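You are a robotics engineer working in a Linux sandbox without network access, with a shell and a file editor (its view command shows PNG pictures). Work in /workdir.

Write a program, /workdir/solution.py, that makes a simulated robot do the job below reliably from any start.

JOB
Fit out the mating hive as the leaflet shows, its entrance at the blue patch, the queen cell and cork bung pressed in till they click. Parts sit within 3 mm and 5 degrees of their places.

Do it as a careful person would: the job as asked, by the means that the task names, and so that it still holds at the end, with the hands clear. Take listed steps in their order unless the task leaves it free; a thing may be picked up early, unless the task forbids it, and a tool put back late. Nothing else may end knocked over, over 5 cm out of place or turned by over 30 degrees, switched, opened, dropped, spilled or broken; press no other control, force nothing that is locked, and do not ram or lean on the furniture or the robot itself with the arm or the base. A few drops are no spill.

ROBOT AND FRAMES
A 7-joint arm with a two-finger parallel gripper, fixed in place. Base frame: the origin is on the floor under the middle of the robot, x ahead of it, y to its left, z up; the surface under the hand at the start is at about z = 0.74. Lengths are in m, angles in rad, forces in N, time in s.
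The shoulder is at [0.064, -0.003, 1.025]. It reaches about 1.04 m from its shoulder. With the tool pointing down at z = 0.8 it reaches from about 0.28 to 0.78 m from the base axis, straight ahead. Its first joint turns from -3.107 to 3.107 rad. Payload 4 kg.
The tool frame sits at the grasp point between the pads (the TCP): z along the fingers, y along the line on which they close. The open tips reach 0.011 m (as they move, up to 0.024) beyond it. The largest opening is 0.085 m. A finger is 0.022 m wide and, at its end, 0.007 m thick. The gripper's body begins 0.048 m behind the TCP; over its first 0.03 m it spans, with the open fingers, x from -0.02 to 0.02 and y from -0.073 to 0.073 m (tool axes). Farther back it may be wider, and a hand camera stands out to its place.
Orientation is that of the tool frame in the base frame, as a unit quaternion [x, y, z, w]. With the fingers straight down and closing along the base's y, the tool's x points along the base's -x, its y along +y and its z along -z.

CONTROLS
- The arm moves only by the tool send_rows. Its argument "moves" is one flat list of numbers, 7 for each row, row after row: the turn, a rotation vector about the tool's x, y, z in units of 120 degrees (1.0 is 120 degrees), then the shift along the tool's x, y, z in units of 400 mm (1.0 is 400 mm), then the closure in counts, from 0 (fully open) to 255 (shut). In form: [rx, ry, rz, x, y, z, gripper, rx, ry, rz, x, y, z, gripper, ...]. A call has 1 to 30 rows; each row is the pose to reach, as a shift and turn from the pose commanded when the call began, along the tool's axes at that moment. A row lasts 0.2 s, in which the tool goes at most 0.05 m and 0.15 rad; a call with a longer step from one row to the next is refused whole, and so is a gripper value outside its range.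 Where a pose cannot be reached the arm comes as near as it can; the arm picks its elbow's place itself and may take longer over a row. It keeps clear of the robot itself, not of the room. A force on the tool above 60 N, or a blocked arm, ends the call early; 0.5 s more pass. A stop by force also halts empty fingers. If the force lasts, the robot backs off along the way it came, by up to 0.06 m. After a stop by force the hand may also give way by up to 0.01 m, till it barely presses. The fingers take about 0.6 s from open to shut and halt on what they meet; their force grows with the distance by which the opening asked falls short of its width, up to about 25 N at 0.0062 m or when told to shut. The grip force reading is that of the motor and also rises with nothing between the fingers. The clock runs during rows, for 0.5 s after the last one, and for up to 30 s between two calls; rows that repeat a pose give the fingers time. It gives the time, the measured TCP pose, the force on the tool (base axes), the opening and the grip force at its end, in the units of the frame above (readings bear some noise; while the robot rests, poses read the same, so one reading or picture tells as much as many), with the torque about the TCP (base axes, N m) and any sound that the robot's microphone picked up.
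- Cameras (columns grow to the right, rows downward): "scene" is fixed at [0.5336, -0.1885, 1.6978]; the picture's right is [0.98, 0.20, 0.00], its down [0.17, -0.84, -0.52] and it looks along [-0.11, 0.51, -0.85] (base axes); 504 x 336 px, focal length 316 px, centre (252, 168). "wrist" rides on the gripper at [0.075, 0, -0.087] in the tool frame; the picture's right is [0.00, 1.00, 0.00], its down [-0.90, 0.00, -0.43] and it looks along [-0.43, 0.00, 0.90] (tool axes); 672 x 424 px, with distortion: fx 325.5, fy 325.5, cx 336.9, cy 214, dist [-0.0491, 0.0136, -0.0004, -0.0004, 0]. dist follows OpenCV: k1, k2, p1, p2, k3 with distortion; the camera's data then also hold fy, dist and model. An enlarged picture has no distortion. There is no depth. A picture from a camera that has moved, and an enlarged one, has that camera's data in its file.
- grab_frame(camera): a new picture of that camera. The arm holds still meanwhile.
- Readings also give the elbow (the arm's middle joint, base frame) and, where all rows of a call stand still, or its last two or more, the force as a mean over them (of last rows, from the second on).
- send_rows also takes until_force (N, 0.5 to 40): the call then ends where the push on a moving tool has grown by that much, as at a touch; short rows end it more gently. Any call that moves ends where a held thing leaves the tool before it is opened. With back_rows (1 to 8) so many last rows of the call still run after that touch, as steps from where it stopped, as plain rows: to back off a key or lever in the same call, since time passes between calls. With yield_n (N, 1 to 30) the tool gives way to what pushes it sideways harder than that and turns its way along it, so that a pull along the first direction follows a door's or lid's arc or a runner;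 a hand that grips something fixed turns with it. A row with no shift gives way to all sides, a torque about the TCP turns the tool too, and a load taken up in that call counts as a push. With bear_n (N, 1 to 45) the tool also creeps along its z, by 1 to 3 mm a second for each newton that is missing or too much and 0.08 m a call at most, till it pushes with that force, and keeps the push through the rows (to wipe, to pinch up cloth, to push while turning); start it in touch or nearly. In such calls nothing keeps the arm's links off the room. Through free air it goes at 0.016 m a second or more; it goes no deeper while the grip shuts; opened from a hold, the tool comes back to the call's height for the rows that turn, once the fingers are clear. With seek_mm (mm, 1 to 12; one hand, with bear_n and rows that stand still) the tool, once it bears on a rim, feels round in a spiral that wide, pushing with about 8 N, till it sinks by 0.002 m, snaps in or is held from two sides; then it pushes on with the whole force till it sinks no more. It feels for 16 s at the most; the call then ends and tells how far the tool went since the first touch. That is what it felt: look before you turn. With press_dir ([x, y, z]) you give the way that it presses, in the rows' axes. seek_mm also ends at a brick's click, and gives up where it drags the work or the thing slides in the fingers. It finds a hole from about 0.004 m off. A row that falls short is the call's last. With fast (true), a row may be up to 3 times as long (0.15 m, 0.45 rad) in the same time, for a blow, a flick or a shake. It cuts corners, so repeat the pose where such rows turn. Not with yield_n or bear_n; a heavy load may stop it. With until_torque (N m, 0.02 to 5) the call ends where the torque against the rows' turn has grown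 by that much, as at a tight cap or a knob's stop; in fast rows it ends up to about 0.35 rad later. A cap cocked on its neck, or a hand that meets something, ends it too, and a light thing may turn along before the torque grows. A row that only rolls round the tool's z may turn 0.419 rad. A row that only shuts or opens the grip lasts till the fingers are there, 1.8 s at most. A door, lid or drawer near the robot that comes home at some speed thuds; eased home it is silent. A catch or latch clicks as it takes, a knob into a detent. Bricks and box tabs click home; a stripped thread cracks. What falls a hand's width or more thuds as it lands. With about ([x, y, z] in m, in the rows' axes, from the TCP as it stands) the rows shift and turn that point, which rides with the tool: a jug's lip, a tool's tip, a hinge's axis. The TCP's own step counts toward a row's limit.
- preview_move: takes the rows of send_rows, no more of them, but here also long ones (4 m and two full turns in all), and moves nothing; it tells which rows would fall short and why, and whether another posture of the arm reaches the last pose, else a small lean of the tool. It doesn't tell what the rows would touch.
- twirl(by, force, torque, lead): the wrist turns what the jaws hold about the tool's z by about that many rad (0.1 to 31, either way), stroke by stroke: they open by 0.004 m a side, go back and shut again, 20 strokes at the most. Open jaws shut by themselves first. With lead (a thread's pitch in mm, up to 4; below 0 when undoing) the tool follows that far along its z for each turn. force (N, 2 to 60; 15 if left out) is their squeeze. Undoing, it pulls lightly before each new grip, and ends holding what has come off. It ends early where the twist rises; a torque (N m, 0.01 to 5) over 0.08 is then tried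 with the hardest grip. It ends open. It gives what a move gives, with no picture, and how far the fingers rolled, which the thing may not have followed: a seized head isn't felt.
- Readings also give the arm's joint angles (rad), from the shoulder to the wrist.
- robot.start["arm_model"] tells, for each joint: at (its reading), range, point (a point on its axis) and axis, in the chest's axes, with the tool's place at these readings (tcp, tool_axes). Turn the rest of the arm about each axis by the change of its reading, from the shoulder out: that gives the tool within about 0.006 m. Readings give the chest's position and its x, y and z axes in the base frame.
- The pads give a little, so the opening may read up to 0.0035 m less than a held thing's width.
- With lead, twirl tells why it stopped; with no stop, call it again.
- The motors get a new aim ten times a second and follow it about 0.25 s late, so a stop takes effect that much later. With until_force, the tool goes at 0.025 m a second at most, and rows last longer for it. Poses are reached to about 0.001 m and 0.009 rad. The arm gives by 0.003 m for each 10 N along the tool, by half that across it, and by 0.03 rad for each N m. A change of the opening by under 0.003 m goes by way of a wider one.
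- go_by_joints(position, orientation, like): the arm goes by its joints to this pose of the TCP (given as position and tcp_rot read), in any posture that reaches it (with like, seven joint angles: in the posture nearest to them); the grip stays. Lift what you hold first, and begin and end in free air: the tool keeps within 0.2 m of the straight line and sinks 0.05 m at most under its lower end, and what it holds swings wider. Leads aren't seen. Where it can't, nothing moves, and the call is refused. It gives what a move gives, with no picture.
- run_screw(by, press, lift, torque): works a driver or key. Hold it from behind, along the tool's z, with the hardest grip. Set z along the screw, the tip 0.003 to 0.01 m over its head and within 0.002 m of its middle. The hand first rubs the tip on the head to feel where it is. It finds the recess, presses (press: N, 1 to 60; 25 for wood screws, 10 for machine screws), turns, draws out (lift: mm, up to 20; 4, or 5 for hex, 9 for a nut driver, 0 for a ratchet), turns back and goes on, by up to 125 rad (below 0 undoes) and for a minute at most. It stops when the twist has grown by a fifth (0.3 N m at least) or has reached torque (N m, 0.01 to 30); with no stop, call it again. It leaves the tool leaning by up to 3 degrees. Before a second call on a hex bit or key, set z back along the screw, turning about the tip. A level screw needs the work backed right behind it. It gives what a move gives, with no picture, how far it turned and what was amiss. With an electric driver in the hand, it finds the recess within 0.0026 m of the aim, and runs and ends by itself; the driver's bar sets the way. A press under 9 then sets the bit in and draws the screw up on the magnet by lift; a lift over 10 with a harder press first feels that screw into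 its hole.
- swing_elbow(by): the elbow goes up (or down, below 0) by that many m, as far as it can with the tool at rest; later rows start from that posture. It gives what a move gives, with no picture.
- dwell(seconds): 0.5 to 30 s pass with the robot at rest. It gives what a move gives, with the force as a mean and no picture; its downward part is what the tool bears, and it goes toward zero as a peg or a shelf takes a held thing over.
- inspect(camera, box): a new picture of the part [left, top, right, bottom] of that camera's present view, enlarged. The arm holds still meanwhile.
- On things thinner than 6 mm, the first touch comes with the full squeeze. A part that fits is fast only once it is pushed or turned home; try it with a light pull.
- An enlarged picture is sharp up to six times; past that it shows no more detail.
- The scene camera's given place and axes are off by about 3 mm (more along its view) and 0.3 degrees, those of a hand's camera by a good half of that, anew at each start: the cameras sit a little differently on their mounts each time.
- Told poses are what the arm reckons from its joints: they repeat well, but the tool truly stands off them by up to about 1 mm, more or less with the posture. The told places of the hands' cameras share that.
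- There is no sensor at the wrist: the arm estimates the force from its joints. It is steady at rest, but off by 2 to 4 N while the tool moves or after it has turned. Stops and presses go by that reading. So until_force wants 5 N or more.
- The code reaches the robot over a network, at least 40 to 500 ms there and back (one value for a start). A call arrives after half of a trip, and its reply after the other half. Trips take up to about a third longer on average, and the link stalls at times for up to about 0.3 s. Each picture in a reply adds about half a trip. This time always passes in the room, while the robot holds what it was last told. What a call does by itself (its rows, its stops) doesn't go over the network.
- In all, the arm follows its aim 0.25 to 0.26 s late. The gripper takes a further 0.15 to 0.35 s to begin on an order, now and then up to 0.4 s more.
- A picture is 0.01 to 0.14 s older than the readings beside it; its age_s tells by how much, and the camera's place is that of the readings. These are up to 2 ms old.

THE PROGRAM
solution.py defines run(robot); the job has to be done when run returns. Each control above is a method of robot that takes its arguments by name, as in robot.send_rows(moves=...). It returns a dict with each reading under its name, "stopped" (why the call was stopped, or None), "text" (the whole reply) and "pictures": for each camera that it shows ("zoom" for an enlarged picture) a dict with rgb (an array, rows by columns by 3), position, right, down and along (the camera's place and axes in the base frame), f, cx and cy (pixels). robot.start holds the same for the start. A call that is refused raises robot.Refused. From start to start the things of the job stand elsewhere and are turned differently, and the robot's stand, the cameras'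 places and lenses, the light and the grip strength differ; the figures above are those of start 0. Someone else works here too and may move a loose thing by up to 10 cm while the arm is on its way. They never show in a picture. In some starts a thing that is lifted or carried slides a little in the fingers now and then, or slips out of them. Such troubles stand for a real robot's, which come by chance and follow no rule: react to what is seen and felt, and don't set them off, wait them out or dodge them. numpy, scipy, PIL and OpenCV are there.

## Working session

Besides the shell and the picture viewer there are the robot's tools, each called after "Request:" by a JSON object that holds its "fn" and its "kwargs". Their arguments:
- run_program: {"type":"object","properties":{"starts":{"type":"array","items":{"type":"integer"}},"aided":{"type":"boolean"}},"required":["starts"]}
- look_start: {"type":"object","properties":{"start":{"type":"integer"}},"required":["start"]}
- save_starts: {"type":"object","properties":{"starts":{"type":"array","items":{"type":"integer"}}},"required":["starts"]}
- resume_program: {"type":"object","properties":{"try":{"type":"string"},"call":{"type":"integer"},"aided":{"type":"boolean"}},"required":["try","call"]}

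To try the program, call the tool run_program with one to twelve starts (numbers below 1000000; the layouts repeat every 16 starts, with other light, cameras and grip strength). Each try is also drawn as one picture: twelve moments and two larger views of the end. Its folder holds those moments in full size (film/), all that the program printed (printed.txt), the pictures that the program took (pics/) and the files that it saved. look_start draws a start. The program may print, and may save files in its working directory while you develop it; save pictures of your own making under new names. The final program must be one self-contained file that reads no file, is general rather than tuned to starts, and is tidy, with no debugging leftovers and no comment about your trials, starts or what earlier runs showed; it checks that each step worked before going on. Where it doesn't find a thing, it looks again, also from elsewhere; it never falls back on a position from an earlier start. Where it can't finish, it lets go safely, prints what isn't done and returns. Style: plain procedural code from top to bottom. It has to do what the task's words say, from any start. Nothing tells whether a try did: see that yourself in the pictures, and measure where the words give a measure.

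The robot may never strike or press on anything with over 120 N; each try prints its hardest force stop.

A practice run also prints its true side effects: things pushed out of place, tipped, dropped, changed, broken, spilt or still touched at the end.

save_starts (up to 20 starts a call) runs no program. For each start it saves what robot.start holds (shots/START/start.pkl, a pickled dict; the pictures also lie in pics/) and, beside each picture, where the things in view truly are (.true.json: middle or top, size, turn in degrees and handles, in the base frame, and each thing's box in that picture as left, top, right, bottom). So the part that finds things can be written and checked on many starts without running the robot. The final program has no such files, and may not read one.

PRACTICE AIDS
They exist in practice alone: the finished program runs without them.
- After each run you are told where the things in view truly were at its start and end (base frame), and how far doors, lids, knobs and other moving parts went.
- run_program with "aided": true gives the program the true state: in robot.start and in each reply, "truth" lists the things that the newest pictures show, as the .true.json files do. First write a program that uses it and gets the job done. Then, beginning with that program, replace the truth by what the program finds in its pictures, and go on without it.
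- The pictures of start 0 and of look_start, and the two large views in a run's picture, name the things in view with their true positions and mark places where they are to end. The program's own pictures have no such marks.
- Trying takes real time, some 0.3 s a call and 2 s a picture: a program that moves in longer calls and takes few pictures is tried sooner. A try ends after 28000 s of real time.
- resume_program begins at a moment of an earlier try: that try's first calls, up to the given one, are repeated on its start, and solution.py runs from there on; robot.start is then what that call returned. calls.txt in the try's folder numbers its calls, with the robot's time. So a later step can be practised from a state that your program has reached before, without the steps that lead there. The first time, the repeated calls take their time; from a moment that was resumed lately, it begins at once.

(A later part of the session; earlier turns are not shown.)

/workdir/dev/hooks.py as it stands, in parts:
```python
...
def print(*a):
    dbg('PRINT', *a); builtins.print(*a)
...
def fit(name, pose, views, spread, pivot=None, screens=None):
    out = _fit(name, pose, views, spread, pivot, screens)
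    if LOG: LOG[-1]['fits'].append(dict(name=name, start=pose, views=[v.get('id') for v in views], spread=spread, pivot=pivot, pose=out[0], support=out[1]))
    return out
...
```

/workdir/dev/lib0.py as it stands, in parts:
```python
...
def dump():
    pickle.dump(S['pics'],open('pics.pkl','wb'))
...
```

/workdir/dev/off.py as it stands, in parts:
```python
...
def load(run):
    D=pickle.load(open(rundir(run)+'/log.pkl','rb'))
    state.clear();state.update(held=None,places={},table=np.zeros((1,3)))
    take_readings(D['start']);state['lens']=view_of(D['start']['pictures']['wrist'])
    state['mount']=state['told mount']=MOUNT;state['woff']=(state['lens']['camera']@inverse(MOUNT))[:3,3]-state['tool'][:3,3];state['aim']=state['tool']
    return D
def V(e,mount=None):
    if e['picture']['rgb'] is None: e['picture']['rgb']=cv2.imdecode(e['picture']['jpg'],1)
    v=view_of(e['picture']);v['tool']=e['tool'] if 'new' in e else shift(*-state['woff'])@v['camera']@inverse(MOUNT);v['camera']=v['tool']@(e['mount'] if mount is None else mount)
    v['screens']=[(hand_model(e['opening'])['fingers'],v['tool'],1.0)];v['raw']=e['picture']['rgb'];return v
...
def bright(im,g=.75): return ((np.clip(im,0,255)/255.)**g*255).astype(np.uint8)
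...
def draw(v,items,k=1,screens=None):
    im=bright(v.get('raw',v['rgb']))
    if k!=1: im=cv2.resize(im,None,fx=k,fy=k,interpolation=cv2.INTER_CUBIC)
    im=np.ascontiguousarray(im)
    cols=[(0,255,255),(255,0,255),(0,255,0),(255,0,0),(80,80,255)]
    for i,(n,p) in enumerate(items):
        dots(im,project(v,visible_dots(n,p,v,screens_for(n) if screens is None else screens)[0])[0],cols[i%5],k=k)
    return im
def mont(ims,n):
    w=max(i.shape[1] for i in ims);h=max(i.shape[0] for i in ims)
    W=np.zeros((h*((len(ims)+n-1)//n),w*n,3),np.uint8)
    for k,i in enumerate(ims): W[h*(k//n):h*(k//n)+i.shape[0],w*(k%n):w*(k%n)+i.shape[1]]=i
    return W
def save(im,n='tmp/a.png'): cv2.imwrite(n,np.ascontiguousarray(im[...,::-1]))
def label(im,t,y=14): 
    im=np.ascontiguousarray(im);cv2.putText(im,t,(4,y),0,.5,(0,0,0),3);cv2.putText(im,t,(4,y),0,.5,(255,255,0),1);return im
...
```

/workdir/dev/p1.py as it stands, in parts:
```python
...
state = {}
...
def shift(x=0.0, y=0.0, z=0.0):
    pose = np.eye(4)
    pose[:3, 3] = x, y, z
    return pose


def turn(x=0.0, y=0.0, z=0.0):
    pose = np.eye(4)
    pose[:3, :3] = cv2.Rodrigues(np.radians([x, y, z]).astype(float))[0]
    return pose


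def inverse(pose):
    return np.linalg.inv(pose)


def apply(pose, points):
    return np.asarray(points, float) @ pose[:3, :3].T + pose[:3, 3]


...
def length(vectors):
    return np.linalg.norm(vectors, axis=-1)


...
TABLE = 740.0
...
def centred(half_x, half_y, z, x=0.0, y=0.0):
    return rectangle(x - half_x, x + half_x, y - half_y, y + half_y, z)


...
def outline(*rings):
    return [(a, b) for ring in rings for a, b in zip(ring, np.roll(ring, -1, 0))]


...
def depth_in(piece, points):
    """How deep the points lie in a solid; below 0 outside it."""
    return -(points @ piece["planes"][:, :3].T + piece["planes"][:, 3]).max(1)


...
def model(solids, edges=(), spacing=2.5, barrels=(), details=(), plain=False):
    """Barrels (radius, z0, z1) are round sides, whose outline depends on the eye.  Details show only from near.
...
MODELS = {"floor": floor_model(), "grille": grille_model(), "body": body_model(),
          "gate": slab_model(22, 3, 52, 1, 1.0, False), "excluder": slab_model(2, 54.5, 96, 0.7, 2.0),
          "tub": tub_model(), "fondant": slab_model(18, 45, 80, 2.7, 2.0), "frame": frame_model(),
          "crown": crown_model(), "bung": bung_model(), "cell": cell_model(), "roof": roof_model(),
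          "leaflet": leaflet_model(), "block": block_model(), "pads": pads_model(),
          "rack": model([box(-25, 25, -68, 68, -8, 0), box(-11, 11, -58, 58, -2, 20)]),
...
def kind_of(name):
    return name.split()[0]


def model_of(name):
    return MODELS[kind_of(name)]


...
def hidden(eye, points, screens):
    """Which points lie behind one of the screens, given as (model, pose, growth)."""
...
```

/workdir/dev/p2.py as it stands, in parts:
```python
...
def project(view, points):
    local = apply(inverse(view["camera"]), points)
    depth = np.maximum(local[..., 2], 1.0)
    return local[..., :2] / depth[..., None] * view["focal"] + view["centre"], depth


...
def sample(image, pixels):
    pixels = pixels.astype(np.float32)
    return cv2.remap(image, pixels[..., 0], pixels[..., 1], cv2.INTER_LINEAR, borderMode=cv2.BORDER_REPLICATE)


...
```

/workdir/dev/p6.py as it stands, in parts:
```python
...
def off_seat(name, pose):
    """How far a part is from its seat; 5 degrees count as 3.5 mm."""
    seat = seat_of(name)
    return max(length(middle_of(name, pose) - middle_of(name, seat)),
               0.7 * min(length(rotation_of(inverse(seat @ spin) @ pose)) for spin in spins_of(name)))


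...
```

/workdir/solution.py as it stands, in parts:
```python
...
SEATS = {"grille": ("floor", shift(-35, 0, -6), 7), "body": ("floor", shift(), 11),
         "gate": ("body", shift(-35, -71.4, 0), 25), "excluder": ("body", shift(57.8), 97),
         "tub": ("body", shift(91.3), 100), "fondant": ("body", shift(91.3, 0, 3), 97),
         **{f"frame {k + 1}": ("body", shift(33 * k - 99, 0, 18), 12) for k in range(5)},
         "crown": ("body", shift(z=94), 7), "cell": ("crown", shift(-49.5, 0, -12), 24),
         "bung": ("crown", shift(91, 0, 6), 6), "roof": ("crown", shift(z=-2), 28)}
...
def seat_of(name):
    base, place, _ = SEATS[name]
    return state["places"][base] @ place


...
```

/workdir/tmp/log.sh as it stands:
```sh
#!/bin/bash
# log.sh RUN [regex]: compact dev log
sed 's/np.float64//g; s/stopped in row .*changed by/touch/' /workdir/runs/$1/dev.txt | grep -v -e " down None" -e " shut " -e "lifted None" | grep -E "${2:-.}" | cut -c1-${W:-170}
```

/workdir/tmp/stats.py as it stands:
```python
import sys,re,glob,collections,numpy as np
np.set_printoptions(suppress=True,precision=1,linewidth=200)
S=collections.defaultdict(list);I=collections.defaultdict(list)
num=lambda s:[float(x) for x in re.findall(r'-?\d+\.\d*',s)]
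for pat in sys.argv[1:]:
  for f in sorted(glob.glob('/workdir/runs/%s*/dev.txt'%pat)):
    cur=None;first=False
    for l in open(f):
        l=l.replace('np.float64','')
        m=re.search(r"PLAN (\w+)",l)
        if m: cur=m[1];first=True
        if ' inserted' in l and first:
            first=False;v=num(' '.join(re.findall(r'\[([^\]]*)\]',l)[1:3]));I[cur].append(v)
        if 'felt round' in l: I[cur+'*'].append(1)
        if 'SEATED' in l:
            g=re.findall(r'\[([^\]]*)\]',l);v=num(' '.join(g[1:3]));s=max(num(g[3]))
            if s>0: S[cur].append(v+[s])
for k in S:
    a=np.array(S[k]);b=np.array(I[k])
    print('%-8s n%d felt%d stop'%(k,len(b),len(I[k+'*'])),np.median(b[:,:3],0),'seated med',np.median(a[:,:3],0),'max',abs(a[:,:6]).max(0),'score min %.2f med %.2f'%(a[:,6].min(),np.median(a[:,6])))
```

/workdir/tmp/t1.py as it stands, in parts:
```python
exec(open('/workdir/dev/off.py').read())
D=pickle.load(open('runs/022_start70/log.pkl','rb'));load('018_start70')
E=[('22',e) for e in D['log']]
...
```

```bash
cd /workdir; python3 tmp/stats.py 023; for s in 84 85 86 87 89 92 93 94 95; do echo == $s; W=150 tmp/log.sh 023_start$s | grep -v "swing_elbow\|  elbow\|wide" | grep -B4 -m1 "FIND AGAIN\|None$" ; done
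```

```text
grille   n12 felt1 stop [0.1 0.5 0.1] seated med [-0.3  0.1 -0.3] max [1.  1.4 1.6 0.4 0.6 0.2] score min 0.63 med 0.71
body     n11 felt0 stop [-0.2 -0.1  0.3] seated med [ 0.3  0.7 -0.5] max [1.  1.5 1.1 0.4 0.4 0.2] score min 0.48 med 0.64
gate     n11 felt0 stop [ 0.4 -0.3 -0.7] seated med [0.  0.1 0.5] max [1.3 4.6 1.  5.5 0.5 0.4] score min 0.63 med 0.71
excluder n9 felt0 stop [ 0.3 -0.1 -0.9] seated med [ 0.1 -0.1  0.4] max [1.9 1.4 1.5 0.8 1.1 0.2] score min 0.60 med 0.72
tub      n9 felt0 stop [  0.4   0.2 -21.3] seated med [-0.1 -0.2  0.2] max [1.6 2.7 0.7 0.4 0.3 1.4] score min 0.60 med 0.72
fondant  n9 felt0 stop [  0.   -0.1 -25.9] seated med [0.2 0.1 0. ] max [0.9 2.4 0.6 0.3 0.3 3.2] score min 0.57 med 0.77
frame    n35 felt0 stop [ 0.   0.1 -5.2] seated med [-0.1  0.   2.3] max [3.2 3.3 5.4 2.1 2.4 0.5] score min 0.54 med 0.75
crown    n4 felt0 stop [ 0.4  0.1 -0.6] seated med [0.  0.1 0.6] max [0.6 0.4 0.6 0.1 0.1 0.3] score min 0.89 med 0.92
cell     n3 felt0 stop [ 0.   0.  -0.4] seated med [ 0.  -0.1  0.4] max [0.3 0.1 0.5 0.  0.1 0. ] score min 0.78 med 0.79
bung     n3 felt0 stop [ 0.1 -0.2 -1.1] seated med [-0.1 -0.2  0.8] max [1.  0.7 1.3 0.1 0.  0. ] score min 0.77 med 0.79
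roof     n3 felt0 stop [-0.3  0.2  0. ] seated med [-0.3  0.3 -0.1] max [1.3 0.6 0.2 0.2 0.4 0.1] score min 0.77 med 0.78
== 84
[392 613s p66]  base body [-0.3  0.3 -0. ] [ 0.   -0.01 -0.02] 0.66 joints [ 55.  48.  19.  59. -14.  75.   6.]
[398 620s p66]  inserted None 5 [ 0.3 -0.6 -5.6] [0.01 0.33 0.06] [ 0.3 -0.3 -0.7] False
[405 628s p67] SEATED frame 4 [-3.   2.7  2.6] [ 1.85  1.94 -0.1 ] [0.85] (0.9899497487437185, (0.995))
[408 634s p68] SEATED frame 4 [ 1.1 -0.3  3.6] [-0.37 -0.84 -0.08] [0.78] (1.0, (1.0))
[408 634s p68] FIND AGAIN frame 4 [476.4 448.7 786.7] [ -0.24  -0.06 -45.1 ]
== 85
[362 618s p58]  base body [-0.1  0.1 -0.1] [-0.    0.    0.05] 0.56 joints [ 9. 27.  1. 98. -1. 55. -7.]
[367 625s p58]  inserted None 6 [-0.2 -0.  -5.3] [ 0.18 -0.12  0.11] [ 0.1 -1.5  0. ] False
[374 634s p59] SEATED frame 3 [-0.9  0.5  4.4] [ 0.1   0.42 -0.2 ] [0.77] (1.0, (1.0))
[377 641s p60] SEATED frame 3 [1.2 0.4 4.4] [ 0.01 -0.52 -0.3 ] [0.58] (1.0, (1.0))
[377 641s p60] FIND AGAIN frame 3 [503.6  64.  787.7] [ -0.02   0.05 -89.99]
== 86
[109 180s p24] PLAN body {'pose': '[ 30.  -62.   94.5] [  0. 180.   0.]', 'width': 12, 'cost': (11.468170916755783), 'name': 'body', 'source': '[220.9
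[116 194s p26]  seen body [-1.   1.2 -0.3] [ 0.26 -0.06  0.03] 0.65 joints [ 76.  67. -12.  25.  11.  89.  57.]
[123 208s p26]    >> send_rows ['stopped in row 3: the held thing left the tool; the commanded pose is now the measured one']
[123 208s p26] LOST body [413.5 514.4 803.9] [ -0.12  -0.47 -46.31] hive [ 8.6  1.9 34. ] [ 0.07 -0.47 -1.32] from [300.3 -44.1  63.7] [ 0.19 -0.34 -4
[124 210s p26] FIND AGAIN body [413.5 514.4 803.9] [ -0.12  -0.47 -46.31]
== 87
[172 325s p33] SEATED gate [0. 0. 0.] [-0.  0.  0.] [0.0] (0.0, 0.0)
[176 334s p34] SEATED gate [0.4 0.9 0.5] [ 0.31  0.01 -0.1 ] [0.63] (0.8842105263157894, (0.95))
[177 334s p34] leaflet 0.64 [  9. 304. -30.] [-0.  0. 12.]
[177 334s p34] PLAN excluder {'pose': '[-0.   0.  98.5] [127.28 127.28   0.  ]', 'width': 4, 'cost': (2.5327652738333875), 'name': 'excluder', 'source
[181 344s p35] FIND AGAIN excluder [687.6 166.1 748. ] [  1.05   2.85 -44.93]
== 89
[325 548s p55]  base body [-1.4  0.   0.1] [-0.02  0.01  0.03] 0.61 joints [ 57.  48.  19.  59. -14.  75.   5.]
[331 556s p55]  inserted None 5 [-0.1 -0.  -5.1] [-0.14  0.23 -0.19] [ 0.2 -0.2 -0.6] False
[338 565s p56] SEATED frame 2 [-3.1  2.9  3.1] [ 2.11  2.06 -0.39] [0.86] (1.0, (0.995))
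[341 572s p57] SEATED frame 2 [-1.6  2.5  2.8] [ 1.73  1.63 -0.44] [0.57] (1.0, (0.995))
[341 572s p57] FIND AGAIN frame 2 [466.3 460.3 788.2] [ -0.07  -0.18 -45.02]
== 92
[173 306s p34] SEATED gate [-0.  0. -0.] [-0. -0.  0.] [0.0] (0.0, 0.0)
[177 314s p35] SEATED gate [0.3 1.8 0.6] [0.48 0.03 0.05] [0.7] (0.9401197604790419, (0.835))
[178 314s p35] leaflet 0.49 [  9. 220. -30.] [-0. -0. 12.]
[178 314s p35] PLAN excluder {'pose': '[-0.   0.  98.5] [127.28 127.28   0.  ]', 'width': 4, 'cost': (2.674784187051634), 'name': 'excluder', 'source'
[182 323s p36] FIND AGAIN excluder [651.9 200.9 747.9] [  1.13   2.91 -44.97]
== 93
[109 211s p24] SEATED grille [-0.4  0.  -0.4] [ 0.05 -0.22 -0.  ] [0.84] (1.0, (0.985))
[110 211s p24] leaflet 0.42 [ 72. 262. -30.] [ 0. -0. -9.]
[110 211s p24] PLAN body {'pose': '[ -0.  -62.   94.5] [  0. 180.   0.]', 'width': 12, 'cost': (2.8076740932337576), 'name': 'body', 'source': '[298.4
[117 225s p26]  seen body [22.1 25.5  0.1] [0.23 0.01 0.32] 0.29 joints [ 69.  59. -15.  44.  13.  79.  39.]
[118 228s p26] FIND AGAIN body [298.4 669.1 739.5] [  0.08   0.01 -60.99]
== 94
[138 223s p28] PLAN gate {'pose': '[-0.  0. 89.] [127.28 127.28   0.  ]', 'width': 36, 'cost': (0.2725019304752626), 'name': 'fondant', 'source': '[34
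[147 237s p30]  seen fondant [-0.   0.3  0.1] [-0.17  0.01 -0.02] 0.78 joints [ 17.  17.  25. 132. -13.  34.  21.]
[156 254s p31]  in hand fondant [ 0.1  0.1 -0. ] [ 0.38 -0.11 -0.04] 0.72 5
[158 259s p31]  set down [0.1 0.1 0.2] [-0.14  0.07 -0.17] [ 0.1  0.5 -2.4]
[162 264s p31] FIND AGAIN fondant [557.  258.4 739.9] [ -0.07  -0.14 -66.49]
== 95
[532 796s p83] PLAN cell {'pose': '[-19.6  -0.   19.8] [109.58   0.   142.8 ]', 'width': 24, 'cost': (41.555776348959874), 'name': 'cell', 'source': '
[541 815s p85]  seen cell [-0.1  0.2 -0.2] [-0.11 -0.01  0.  ] 0.8 joints [ 61.  35.  -7. 113. -22.  19.  91.]
[552 838s p86]  in hand cell [ 0.2 -0.1  0.2] [-0.06 -0.19 -0.04] 0.76 5
[554 842s p86]  set down [ 0.2  0.2 -0.4] [-0.03  0.08  0.13] [-0.8 -0.9  0.2]
[558 847s p86] FIND AGAIN cell [567.2  40.9 752.4] [ 64.25  72.21 -64.53]
```

```bash
cd /workdir && f(){ W=140 tmp/log.sh 023_start$1 | grep -v "swing_elbow\|  elbow\|leaflet" | sed "s/{'pose.*//"; }; f 87 | tail -12 | head -7; echo; f 92 | tail -14; echo; f 93 | grep -v wide | sed -n '/PLAN gate/,$p' | head -24; echo; f 94 | tail -9; echo; f 95 | grep -v wide| sed -n '/558 847s/,$p' | head -24
```

```text
[433 792s p74]   wide crown 0.8 1.1
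[437 798s p75]  seen frame 5 [0.7 1.1 0.6] [-0.04  0.04 -0.  ] 0.6 joints [ 28.  53.  22.  58. -19.  72.  37.]
[446 816s p76]  in hand frame 5 [-0.1  0.4  0.7] [ 0.17 -0.05 -0.14] 0.75 5
[446 816s p76]  base body [0.  0.1 0.2] [ 0. -0. -0.] 0.69 joints [ 61.  41.  22.  73. -16.  68.   7.]
[451 824s p76]  inserted None 6 [ 0.4 -0.3 -6.2] [ 0.05 -0.06 -0.04] [ 0.1 -1.3 -0.3] False
[458 834s p77] SEATED frame 5 [-3.   2.6  2.9] [2.02 2.06 0.05] [0.66] (0.9899497487437185, (0.995))
[461 842s p78] SEATED frame 5 [-1.4  2.6  3. ] [1.99 1.85 0.13] [0.65] (0.9974619289340102, (0.995))

[195 339s p40] confirm excluder [((0.49), '[655.6 199.  748.1] [  0.5   -0.89 134.81]'), ((0.41), '[648.8 191.9 748. ] [  0.25   0.47 -45.22
[195 339s p40]   wide frame 2 0.53 0.8
[195 339s p40]   wide frame 3 0.58 0.9
[195 339s p40]   wide frame 4 0.62 1.0
[195 339s p40]   wide frame 5 0.54 1.0
[195 339s p40]   wide crown 0.68 2.2
[200 348s p41]  seen excluder [-58.4  13.   -3. ] [  10.59   -3.79 -178.35] 0.58 joints [ 22.  53.  12.  54. -13.  76.  34.]
[201 350s p41] FIND AGAIN excluder [651.9 200.9 747.9] [  1.13   2.91 -44.97]
[208 359s p43] confirm excluder [((0.42), '[554.6 294.1 748. ] [ -0.06  -0.77 -44.83]'), ((0.42), '[541.5 305.7 748. ] [  0.48   0.34 135.06
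[211 362s p44] confirm excluder [((0.3), '[512.9 333.4 748. ] [  0.36  -0.42 135.03]'), ((0.28), '[521.8 342.4 748. ] [  0.52   0.22 -44.83]
[214 366s p45] confirm excluder [((0.5), '[580.9 264.3 748. ] [  0.62  -1.22 -44.81]'), ((0.46), '[560.1 267.8 748.1] [  0.42   0.62 135.07]
[214 366s p45] PLAN excluder None
[215 371s p45] PRINT Not fitted: excluder, tub, fondant, frame 1, frame 2, frame 3, frame 4, frame 5, crown, cell, bung, roof
[215 371s p45] USAGE 250 MB 50 s cpu

[155 292s p32] PLAN gate 
[163 308s p34]  seen gate [ 0.1 -0.9  0.1] [ 0.15  0.02 -0.02] 0.85 joints [ 39.  22.  -4. 134.   4.   9.  -1.]
[171 323s p35]  in hand gate [-0.  -0.  -0.1] [-0.    0.01 -0.03] 0.83 5
[171 323s p35]  base body [-0.3  0.1 -0.1] [-0.02 -0.    0.04] 0.7 joints [42. 24. -5. 99.  4. 40. -4.]
[174 327s p36]  in hand gate [ 0.  -0.1  0. ] [-0.1  -0.01 -0.03] 0.75 5
[174 327s p36]  base body [ 0.1 -0.2 -0. ] [-0.02  0.    0.01] 0.81 joints [ 43.  31.  -4. 105.   5.  28.  -5.]
[181 340s p36]  inserted touch 0 [ 0.4 -0.3 -0.7] [0.02 0.12 0.01] [ 0.6  0.5 -0.4] False
[188 350s p37] SEATED gate [-0.  0.  0.] [0. 0. 0.] [0.0] (0.0, 0.0)
[192 359s p38] SEATED gate [ 1.1 -4.6  0.5] [-5.52 -0.51 -0.42] [0.64] (0.861878453038674, (0.905))
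[192 359s p38] FIND AGAIN gate [438.5 387.7 769.5] [  0.03  -0.09 -44.91]
[199 372s p40] confirm gate [((0.41), '[408.1 376.6 745. ] [  0.01   0.03 134.84]'), ((0.39), '[427.9 356.7 745. ] [  0.02   0.02 134.93]')]
[202 375s p41] confirm gate [((0.22), '[436.1 392.3 745. ] [  0.01  -0.01 -36.3 ]'), ((0.14), '[430.  385.9 745. ] [  0.     0.01 -54.85]')]
[205 379s p42] confirm gate [((0.35), '[414.6 372.6 745. ] [  0.     0.02 135.33]'), ((0.2), '[436.2 392.7 745. ] [  0.02  -0.   -36.56]')]
[215 396s p45] confirm gate [((0.39), '[416.4 368.6 745. ] [  0.01   0.02 134.89]'), ((0.38), '[422.8 362.1 745. ] [  0.01   0.03 134.91]')]
[218 400s p46] confirm gate [((0.39), '[407.4 375.  745. ] [  0.     0.02 134.94]'), ((0.39), '[427.2 355.1 745. ] [ -0.01   0.01 -45.07]')]
[221 404s p47] confirm gate [((0.42), '[429.8 354.9 745. ] [  0.02   0.02 134.91]'), ((0.4), '[420.  364.8 745. ] [  0.01   0.03 134.92]')]
[231 421s p50] confirm gate [((0.41), '[428.5 353.4 745. ] [  0.01   0.02 134.89]'), ((0.39), '[410.4 371.5 745. ] [  0.     0.02 134.87]')]
[234 425s p51] confirm gate [((0.39), '[420.  364.4 745. ] [  0.01   0.02 134.9 ]'), ((0.39), '[429.1 355.2 745. ] [  0.02   0.02 134.91]')]
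[237 429s p52] confirm gate [((0.39), '[406.8 375.4 745. ] [  0.01   0.02 134.89]'), ((0.38), '[426.7 355.5 745. ] [  0.01   0.01 134.99]')]
[247 446s p55] confirm gate [((0.41), '[428.9 353.  745. ] [ -0.02  -0.   -45.09]'), ((0.4), '[409. 373. 745.] [ -0.02   0.   -44.98]')]
[250 450s p56] confirm gate [((0.4), '[408.1 376.3 745. ] [ -0.     0.03 134.96]'), ((0.39), '[417.  367.4 745. ] [  0.01   0.02 134.91]')]
[253 453s p57] confirm gate [((0.41), '[429.7 355.7 745. ] [  0.02   0.02 134.92]'), ((0.4), '[420.9 364.5 745. ] [  0.01   0.03 134.88]')]
[260 466s p59] confirm gate [((0.41), '[428.5 354.3 745. ] [  0.     0.02 134.92]'), ((0.4), '[410.1 372.7 745. ] [  0.01   0.02 134.93]')]
[263 470s p60] confirm gate [((0.4), '[407.  375.6 745. ] [ -0.01   0.   -45.04]'), ((0.38), '[417.8 364.8 745. ] [  0.01   0.02 134.93]')]

[517 792s p104] confirm frame 2 [((0.1), '[614.6  -9.8 747.8] [   0.     -0.02 -179.99]'), ((0.04), '[614.7 -32.8 748. ] [-0.02 -0.02 -0.02]
[520 795s p105] confirm frame 2 [((0.08), '[614.8 -24.2 748. ] [  -0.02   -0.01 -179.96]'), ((0.08), '[614.7 -45.8 748. ] [  0.01   0.   179
[523 798s p106] confirm frame 2 [((0.12), '[614.7  -0.4 747.9] [   0.02    0.02 -179.95]'), ((0.11), '[614.7  14.1 748. ] [   0.     -0.01 -
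[534 818s p109] confirm frame 2 [((0.06), '[615.  -41.3 748. ] [  0.01   0.   179.98]'), ((0.06), '[615.  -44.7 748. ] [-0.01 -0.02 -0.08]')
[537 821s p110] confirm frame 2 [((0.05), '[615.3 -48.1 748. ] [-0.03  0.01 -0.07]'), ((0.04), '[615.4 -25.9 748. ] [  -0.03   -0.01 -179.94
[540 824s p111] confirm frame 2 [((0.12), '[614.8   5.9 748. ] [  -0.     -0.02 -179.96]'), ((0.12), '[614.8  -8.4 748. ] [  -0.01   -0.02 -
[543 827s p112] confirm frame 2 [((0.12), '[614.6  13.9 748. ] [   0.01   -0.   -179.97]'), ((0.12), '[614.7 -13.6 748. ] [   0.     -0.   -
[544 829s p112] PRINT Not fitted: frame 2, frame 3, frame 4, frame 5, crown, cell, bung, roof
[544 829s p112] USAGE 252 MB 81 s cpu

[558 847s p86] FIND AGAIN cell [567.2  40.9 752.4] [ 64.25  72.21 -64.53]
[564 855s p88] confirm cell [((0.81), '[570.   41.4 752. ] [ 64.37  72.3  -64.37]'), ((0.36), '[544.1   5.7 752. ] [-8.82 89.7   8.81]')]
[564 855s p88] PLAN cell 
[572 866s p90]  seen cell [-0.4  0.6 -0.2] [-0.31 -0.01 -0.  ] 0.77 joints [-19.  53.  -1.  81. -33.  66. -46.]
[578 878s p90]    >> send_rows ['heard: thud', 'stopped in row 18: the held thing left the tool; the commanded pose is now the measured one'
[578 878s p90] LOST cell [529.2 219.1 926.6] [ 25.4   56.26 -23.  ] hive [251.  -76.2 156.6] [ 2.06 61.46 17.62] from [-174.5  -20.  -181.2]
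[579 880s p90] FIND AGAIN cell [529.2 219.1 926.6] [ 25.4   56.26 -23.  ]
[587 891s p92] confirm cell [((0.76), '[630.9  68.7 752. ] [-53.81  77.84  53.82]'), ((0.42), '[654.4 125.4 752. ] [ 86.8   56.01 -86.78]')]
[587 891s p92] PLAN cell 
[595 904s p94]  seen cell [-0.1 -0.7 -0. ] [0.17 0.01 0.  ] 0.82 joints [ 20.  74. -12.  32.  35. 100.  41.]
[601 916s p94]    >> send_rows ['heard: thud', 'stopped in row 17: the held thing left the tool; the commanded pose is now the measured one'
[601 916s p94] LOST cell [532.8 291.9 920.1] [-37.4   46.54  52.84] hive [202.1 -22.  150.2] [-57.08  31.23  93.15] from [-168.   170.6  174
[602 918s p94] FIND AGAIN cell [532.8 291.9 920.1] [-37.4   46.54  52.84]
[611 929s p96] confirm cell [((0.58), '[573.8 278.8 743. ] [ 0.01  0.   64.35]'), ((0.56), '[573.6 278.8 740. ] [   0.01   -0.01 -102.82]')]
[611 929s p96] PLAN cell 
[619 941s p98]  seen cell [-1.   0.6  0.3] [-0.05 -0.08  0.01] 0.41 joints [28. 50. -1. 73.  1. 57. -5.]
[620 943s p98] FIND AGAIN cell [573.8 278.8 743. ] [ 0.    0.   24.35]
[626 950s p100] confirm cell [((0.58), '[573.7 278.8 740. ] [  0.    -0.01 154.27]'), ((0.58), '[573.8 278.7 743. ] [  0.    -0.01 154.27]')
[626 950s p100] PLAN cell 
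[634 969s p102]  seen cell [ 0.5  0.4 -0.1] [0.02 0.04 0.  ] 0.3 joints [32. 60. -6. 53. 16. 80. 34.]
[635 971s p102] FIND AGAIN cell [573.7 278.8 740. ] [ 0.01 -0.01 74.27]
[641 979s p104] confirm cell [((0.56), '[573.8 278.8 743. ] [ 0.01 -0.   64.14]'), ((0.56), '[573.7 278.8 740. ] [ -0.    -0.01 154.22]')]
[641 979s p104] PLAN cell 
[649 991s p106]  seen cell [-0.7  0.7  0.3] [-0.03 -0.05 -0.  ] 0.36 joints [28. 50. -0. 73.  0. 57. 16.]
```

```bash
cd /workdir && export OMP_NUM_THREADS=1 OPENBLAS_NUM_THREADS=1; f(){ W=${W:-140} tmp/log.sh 023_start$1 | grep -v "swing_elbow\|  elbow\|leaflet" | sed "s/{'pose.*//"; }; f 94 | sed -n '/PLAN frame 2/,$p' | head -9; f 92 | grep "excluder" | head -5; W=330 tmp/log.sh 023_start95 "PLAN cell" | head -3; python3 - <<'E'
exec(open('/workdir/dev/off.py').read())
ims=[]
for run,i,n in (('84',67,'frame 4'),('85',59,'frame 3'),('93',38,'gate'),('92',36,'excluder')):
    D=load('023_start'+run);e=D['log'][i];v=V(e);state['places']=e['places']
    f=max([f for f in e['fits'] if f['name']==n],key=lambda f:f['support'])
    ims.append(label(draw(v,[(n,f['pose'])]),'%s %d %.2f'%(run,i,f['support'])))
save(mont(ims,2))
E
```

```text
[178 314s p35] PLAN excluder 
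[182 323s p36]   wide excluder 0.49 38.5
[182 323s p36] FIND AGAIN excluder [651.9 200.9 747.9] [  1.13   2.91 -44.97]
[189 332s p38] confirm excluder [((0.43), '[624.2 219.3 748. ] [ -1.08   0.23 -45.06]'), ((0.4), '[633.5 228.6 748. ] [  0.16   0.92 135.05]
[192 336s p39] confirm excluder [((0.28), '[567.5 275.  748. ] [ -0.21   0.28 -45.04]'), ((0.28), '[579.6 262.6 748. ] [ -0.71  -0.46 -44.81
[532 796s p83] PLAN cell {'pose': '[-19.6  -0.   19.8] [109.58   0.   142.8 ]', 'width': 24, 'cost': (41.555776348959874), 'name': 'cell', 'source': '[218.1 453.3 752. ] [-102.17   30.52   95.34]', 'target': '[567.3  41.1 752. ] [ 64.28  72.33 -64.3 ]', 'opening': 33, 'room': (3.255522379596698), 'height': 0}
[564 855s p88] PLAN cell {'pose': '[-15.3   0.   47.9] [158.93   0.    84.5 ]', 'width': 24, 'cost': (55.649592251644066), 'name': 'cell', 'source': '[570.   41.4 752. ] [ 64.37  72.3  -64.37]', 'target': '[370.7 485.6 852.1] [ 0.05  0.01 54.95]', 'opening': 38, 'room': 6.0, 'height': 0, 'seated': True}
[587 891s p92] PLAN cell {'pose': '[-17.2   0.   47.9] [158.93   0.    84.5 ]', 'width': 24, 'cost': (78.77839257727007), 'name': 'cell', 'source': '[630.9  68.7 752. ] [-53.81  77.84  53.82]', 'target': '[370.7 485.6 852.1] [ 0.05  0.01 54.95]', 'opening': 38, 'room': (2.3369416243160686), 'height': 0, 'seated': True}
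```

View /workdir/tmp/a.png

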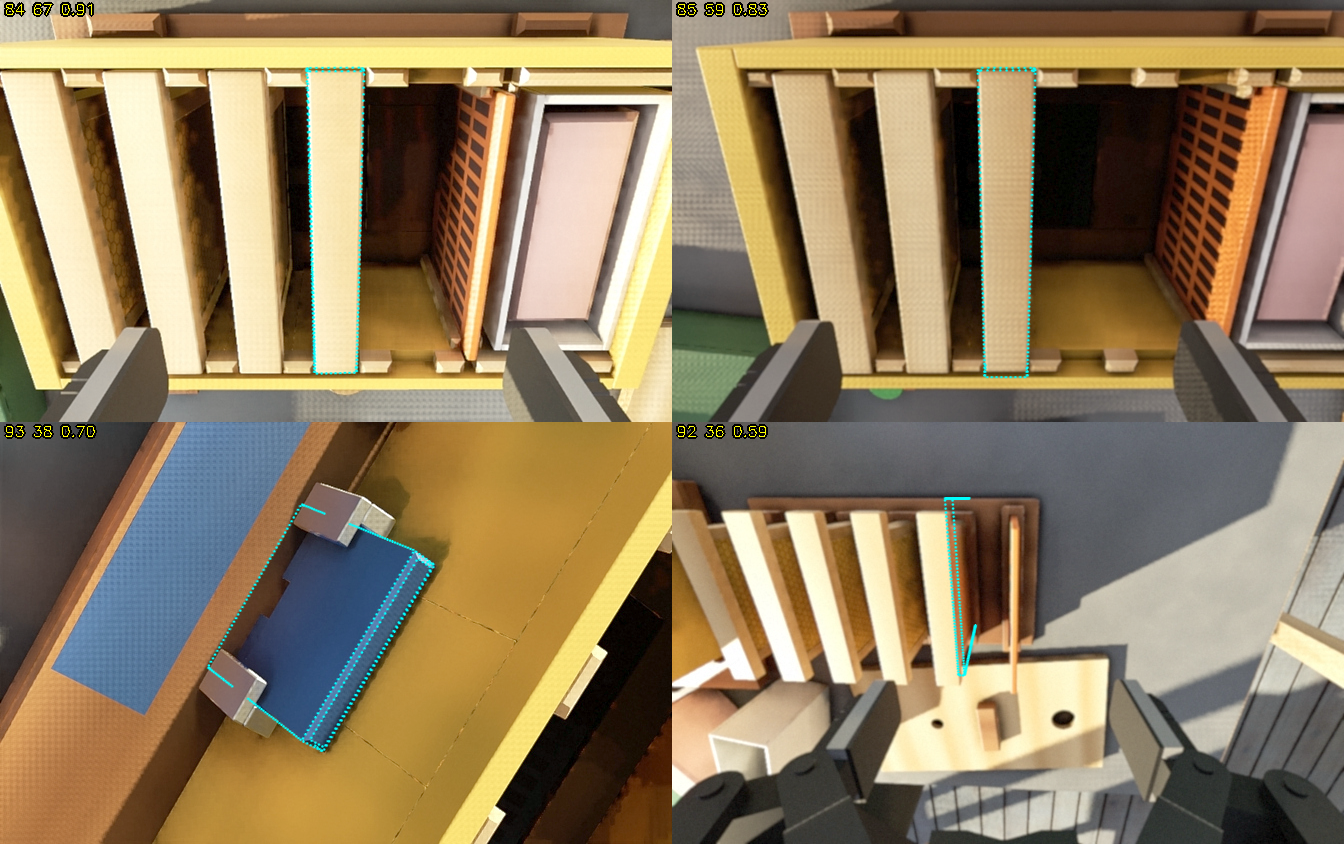

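```bash
cd /workdir && export OMP_NUM_THREADS=1 OPENBLAS_NUM_THREADS=1
grep -h "seen excluder\|seen frame" runs/023*/dev.txt | sed 's/.*seen \([a-z]*\).*\] \(0\.[0-9]*\) joints.*/\1 \2/' | sort | awk '{a[$1]=a[$1]" "$2} END{for(k in a) print k, a[k]}'; cat > tmp/t2.py <<'E'
exec(open('/workdir/dev/off.py').read())
import collections
R=collections.defaultdict(list)
for run in sorted(glob.glob('runs/023_*')):
    D=load(run);L=D['log']
    for i,e in enumerate(L):
        if e['by']!='seen_in_seat' or not e['fits'] or e['fits'][0]['name'] not in SEATS: continue
        f=e['fits'][0];n=f['name'];state['places']=e['places'];vs=[V(e)];seat=seat_of(n)
        if f['support']==0: continue
        t=fit(n,seat,vs,(.8,.8,.5,.3,.3,.4))
        bad=max(fit(n,seat@p,vs,(.8,.8,.5,.3,.3,.4))[1] for p in (shift(z=8.5),shift(z=4.2)@shift(z=MODELS[kind_of(n)]['high'][2])@turn(x=4)@shift(z=-MODELS[kind_of(n)]['high'][2]),shift(6,0,8)))
        R[kind_of(n)+str(len(f['views']))].append((t[1],bad,off_seat(n,t[0])))
for k,a in R.items():
    a=np.array(a);print(k,len(a),'tight',np.percentile(a[:,0],[0,10,50]),'raised',np.percentile(a[:,1],[50,90,100]),'margin min',(a[:,0]-a[:,1]).min().round(2),'off',a[:,2].max().round(1))
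E
python3 tmp/t2.py
```

```text
frame  0.58 0.59 0.6 0.61 0.61 0.64 0.64 0.65 0.65 0.67 0.67 0.68 0.71 0.72 0.73 0.75 0.75 0.76 0.76 0.77 0.77 0.78 0.78 0.79 0.81 0.81 0.81 0.81 0.81 0.83 0.83 0.85 0.86 0.88 0.89
excluder  0.5 0.57 0.58 0.59 0.64 0.66 0.66 0.67 0.67 0.68
grille1 12 tight [0.58 0.6  0.7 ] raised [0.48 0.55 0.56] margin min 0.14 off 1.6
body1 11 tight [0.49 0.59 0.63] raised [0.48 0.54 0.54] margin min 0.08 off 1.4
gate2 7 tight [0.5  0.57 0.63] raised [0.53 0.57 0.57] margin min 0.06 off 1.7
excluder1 9 tight [0.44 0.45 0.59] raised [0.63 0.76 0.77] margin min -0.16 off 1.1
tub1 24 tight [0.55 0.65 0.72] raised [0.49 0.55 0.57] margin min 0.02 off 2.3
frame1 35 tight [0.43 0.55 0.69] raised [0.73 0.78 0.79] margin min -0.21 off 1.6
frame2 18 tight [0.37 0.48 0.61] raised [0.6  0.64 0.69] margin min -0.18 off 1.8
gate1 4 tight [0.71 0.72 0.78] raised [0.48 0.52 0.53] margin min 0.26 off 0.4
crown1 4 tight [0.89 0.9  0.92] raised [0.5  0.53 0.54] margin min 0.39 off 0.8
cell1 3 tight [0.76 0.76 0.77] raised [0.54 0.59 0.6 ] margin min 0.17 off 0.4
bung1 3 tight [0.71 0.72 0.75] raised [0.55 0.57 0.58] margin min 0.2 off 1.6
roof1 3 tight [0.77 0.77 0.78] raised [0.38 0.4  0.4 ] margin min 0.37 off 1.2
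```

```bash
cd /workdir && export OMP_NUM_THREADS=1 OPENBLAS_NUM_THREADS=1; python3 - <<'E'
exec(open('/workdir/dev/off.py').read())
ims=[]
for run,i,n in (('84',67,'frame 4'),('85',59,'frame 3'),('84',68,'frame 4')):
    D=load('023_start'+run);e=D['log'][i];v=V(e);state['places']=e['places'];seat=seat_of(n)
    im=draw(v,[(n,seat),('body',state['places']['body'])],k=4)
    for y in (61,-61):
        c=(project(v,apply(seat,(0,y,80)))[0]*4).astype(int).clip(200,(2480,1480));ims.append(im[c[1]-160:c[1]+160,c[0]-200:c[0]+200])
save(mont(ims[::2]+ims[1::2],3))
E
```

```text
(no output)
```

View /workdir/tmp/a.png

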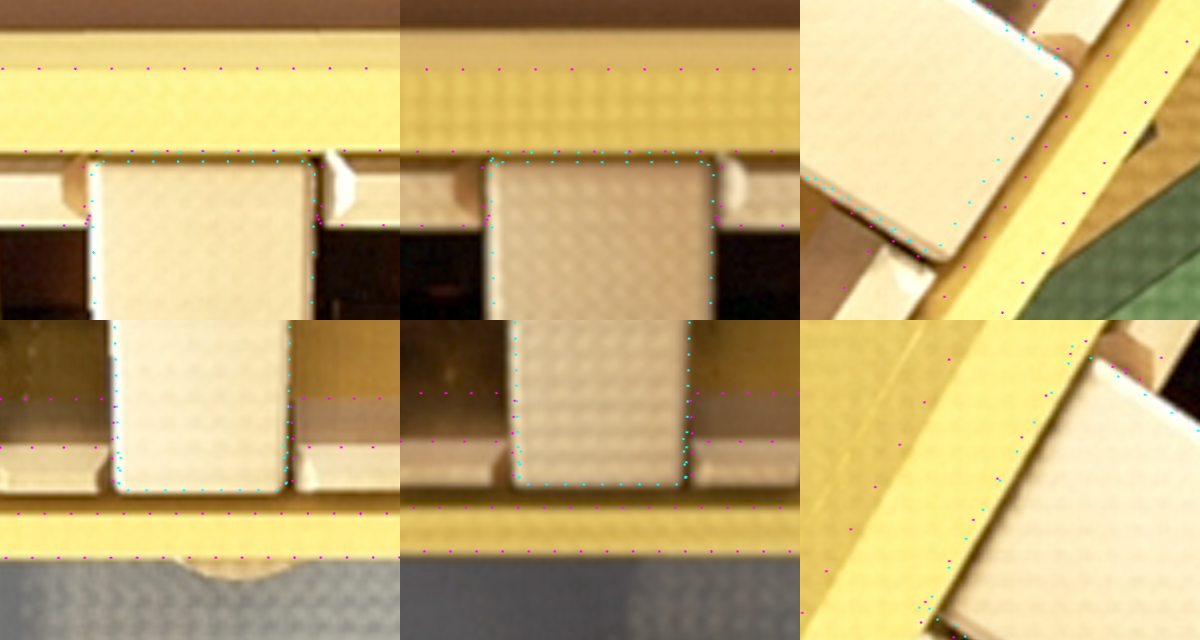

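```bash
cd /workdir && export OMP_NUM_THREADS=1 OPENBLAS_NUM_THREADS=1; cat > tmp/t2.py <<'E'
exec(open('/workdir/dev/off.py').read())
import collections
R=collections.defaultdict(list)
if sys.argv[1]=='a':
    for k in ('frame','excluder'): MODELS[k]['plain']=False
else:
    MODELS['frame']=model(MODELS['frame']['solids'],outline(centred(9,61,79.5))+2*outline(centred(9,61,79.5))[::2],2.0)
    MODELS['excluder']=model(MODELS['excluder']['solids'],outline(centred(2,54.5,95.3))+5*outline(centred(2,54.5,95.3))[::2],2.0)
for run in sorted(glob.glob('runs/023_*')):
    D=load(run);L=D['log']
    for i,e in enumerate(L):
        if e['by']!='seen_in_seat' or not e['fits'] or kind_of(e['fits'][0]['name']) not in ('frame','excluder'): continue
        f=e['fits'][0];n=f['name'];state['places']=e['places'];vs=[V(e)];seat=seat_of(n)
        if f['support']==0: continue
        sp=(1.2,1.2,.7,.3,.3,.5)
        t=fit(n,seat,vs,sp);H=MODELS[kind_of(n)]['high'][2]
        bad=max(fit(n,seat@p,vs,sp)[1] for p in (shift(z=8.5),shift(z=4.2+H)@turn(x=4)@shift(z=-H),shift(z=4.2+H)@turn(x=-4)@shift(z=-H),shift(6,0,8)))
        w=fit(n,seat,vs,(4,4,4,2,.1,2),seat@shift(z=H))
        R[kind_of(n)+str(len(f['views']))].append((t[1],bad,off_seat(n,t[0]),w[1]-t[1],length((w[0]@shift(z=H)-seat@shift(z=H))[:3,3])))
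for k,a in R.items():
    a=np.array(a);print(k,len(a),'tight',np.percentile(a[:,0],[0,10,50]),'raised',np.percentile(a[:,1],[50,90,100]),'margin min',(a[:,0]-a[:,1]).min().round(2),'off',a[:,2].max().round(1),'wide gain/off',a[:,3:].max(0))
E
python3 tmp/t2.py a & python3 tmp/t2.py b > tmp/o.txt; wait; cat tmp/o.txt
```

```text
excluder1 9 tight [0.38 0.39 0.57] raised [0.54 0.64 0.65] margin min -0.1 off 1.2 wide gain/off [0.09 5.63]
frame1 35 tight [0.52 0.58 0.64] raised [0.77 0.8  0.83] margin min -0.28 off 1.8 wide gain/off [0.34 5.26]
frame2 18 tight [0.4  0.43 0.65] raised [0.7  0.76 0.77] margin min -0.29 off 2.0 wide gain/off [0.34 5.91]
excluder1 9 tight [0.52 0.53 0.69] raised [0.88 0.92 0.93] margin min -0.27 off 1.5 wide gain/off [0.2  6.15]
frame1 35 tight [0.62 0.68 0.84] raised [0.81 0.87 0.89] margin min -0.24 off 2.1 wide gain/off [0.34 3.99]
frame2 18 tight [0.56 0.61 0.83] raised [0.78 0.85 0.91] margin min -0.28 off 2.0 wide gain/off [0.32 4.24]
```

```bash
cd /workdir && export OMP_NUM_THREADS=1 OPENBLAS_NUM_THREADS=1; cat > tmp/drops.py <<'E'
exec(open('/workdir/dev/off.py').read())
C=[]
for run in sorted(glob.glob('runs/018_*')):
    D=load(run);L=D['log']
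    for i,e in enumerate(L):
        if 'drop' in e:
            es=[x for x in L[i:i+7] if x['by'] in ('stereo','oblique')]
            for x in es: x['fits']=[]
            C.append(dict(run=run[-2:],i=i,es=es,**e['drop']))
pickle.dump(C,open('tmp/drops.pkl','wb'))
print([(k,c['run'],c['name'],c['truth']['tilt']) for k,c in enumerate(C)])
E
python3 tmp/drops.py; cat > tmp/cl.py <<'E'
def edge_cloud(views, heights):
    """Points in space on the edges that the first view shows, found by matching them in the others."""
    first = views[0]
    dx, dy = (cv2.Scharr(np.log(first["rgb"] + 25), -1, *order, scale=1 / 32) for order in ((1, 0), (0, 1)))
    ridges = cv2.Canny((dx * 1000).astype(np.int16), (dy * 1000).astype(np.int16), 12, 22, L2gradient=True)
    pixels = np.argwhere(ridges)[:, ::-1]
    pixels = pixels[::len(pixels) // 20000 + 1]
    eye = first["camera"][:3, 3]
    rays = np.c_[(pixels - first["centre"]) / first["focal"], np.ones(len(pixels))] @ first["camera"][:3, :3].T
    patch = np.array([(x, y) for x in (-2, 0, 2) for y in (-2, 0, 2)])
    images = [np.log(view["rgb"] + 25) for view in views]
    wanted, costs = sample(images[0], pixels[:, None] + patch), []
    points = eye + rays * ((heights[:, None] - eye[2]) / np.minimum(rays[:, 2], -0.05))[..., None]
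    for layer in points:
        misfits = np.sort([np.abs(sample(image, project(view, layer)[0][:, None] + patch) - wanted).mean((1, 2))
                           for view, image in zip(views[1:], images[1:])], 0)
        costs.append(misfits[:-1].sum(0) + 0.3 * misfits[-1])
    costs, each = np.array(costs), np.arange(len(pixels))
    best = costs.argmin(0)
    rival = np.where(abs(np.arange(len(heights))[:, None] - best) > 6, costs, np.inf).min(0)
    sure = (costs[best, each] < 0.75 * rival) & (best > 0) & (best < len(heights) - 1)
    points = points[best, each]
    sure &= ~hidden(eye, points, [(shape, pose, 3.0) for shape, pose, _ in first["screens"]])
    return points[sure], pixels[sure]
E
cat > tmp/t3.py <<'E'
exec(open('/workdir/dev/off.py').read());exec(open('tmp/cl.py').read())
C=pickle.load(open('tmp/drops.pkl','rb'));load('018_start70');ims=[]
for k in eval(sys.argv[1]):
    c=C[k];vs=[V(e) for e in c['es'][:5]];state['places']={n:p for n,p in c['es'][0]['places'].items() if not n.startswith('block ')}
    t0=time.time();P,px=edge_cloud(vs,np.arange(720,960,2.5));t=time.time()-t0
    known=P[:,2]<TABLE+6
    for n,p in state['places'].items():
        for s in model_of(n)['solids']: known|=depth_in(s,apply(inverse(p),P))>-5
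    im=bright(vs[0]['raw'])//2
    col=cv2.applyColorMap(((P[:,2]-735)*1.4).clip(0,255).astype(np.uint8)[:,None],cv2.COLORMAP_TURBO)[:,0,::-1]
    im[px[:,1],px[:,0]]=col;im2=bright(vs[0]['raw']);im2[px[~known,1],px[~known,0]]=(255,0,255)
    ims+=[label(im,'%d %s %.1fs %d'%(k,c['name'],t,len(P))),im2]
save(mont(ims,2))
E
python3 tmp/t3.py "[1,4,9]"
```

```text
[(0, '64', 'excluder', 27), (1, '64', 'fondant', 90), (2, '65', 'gate', 90), (3, '66', 'grille', 4), (4, '66', 'body', 4), (5, '67', 'excluder', 87), (6, '67', 'fondant', 11), (7, '67', 'frame 2', 86), (8, '67', 'crown', 58), (9, '67', 'cell', 68), (10, '68', 'gate', 90), (11, '69', 'excluder', 90), (12, '69', 'fondant', 90), (13, '69', 'frame 2', 33), (14, '69', 'crown', 10), (15, '69', 'cell', 165), (16, '70', 'gate', 90), (17, '71', 'gate', 90), (18, '71', 'excluder', 92), (19, '71', 'tub', 90), (20, '71', 'frame 1', 99), (21, '71', 'cell', 180), (22, '71', 'bung', 0), (23, '71', 'roof', 0), (24, '72', 'grille', 11), (25, '72', 'body', 1), (26, '73', 'tub', 78), (27, '73', 'fondant', 90), (28, '73', 'frame 2', 33), (29, '73', 'frame 4', 0), (30, '74', 'tub', 0), (31, '74', 'fondant', 90), (32, '74', 'frame 2', 0), (33, '74', 'frame 4', 94), (34, '77', 'gate', 90)]
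```

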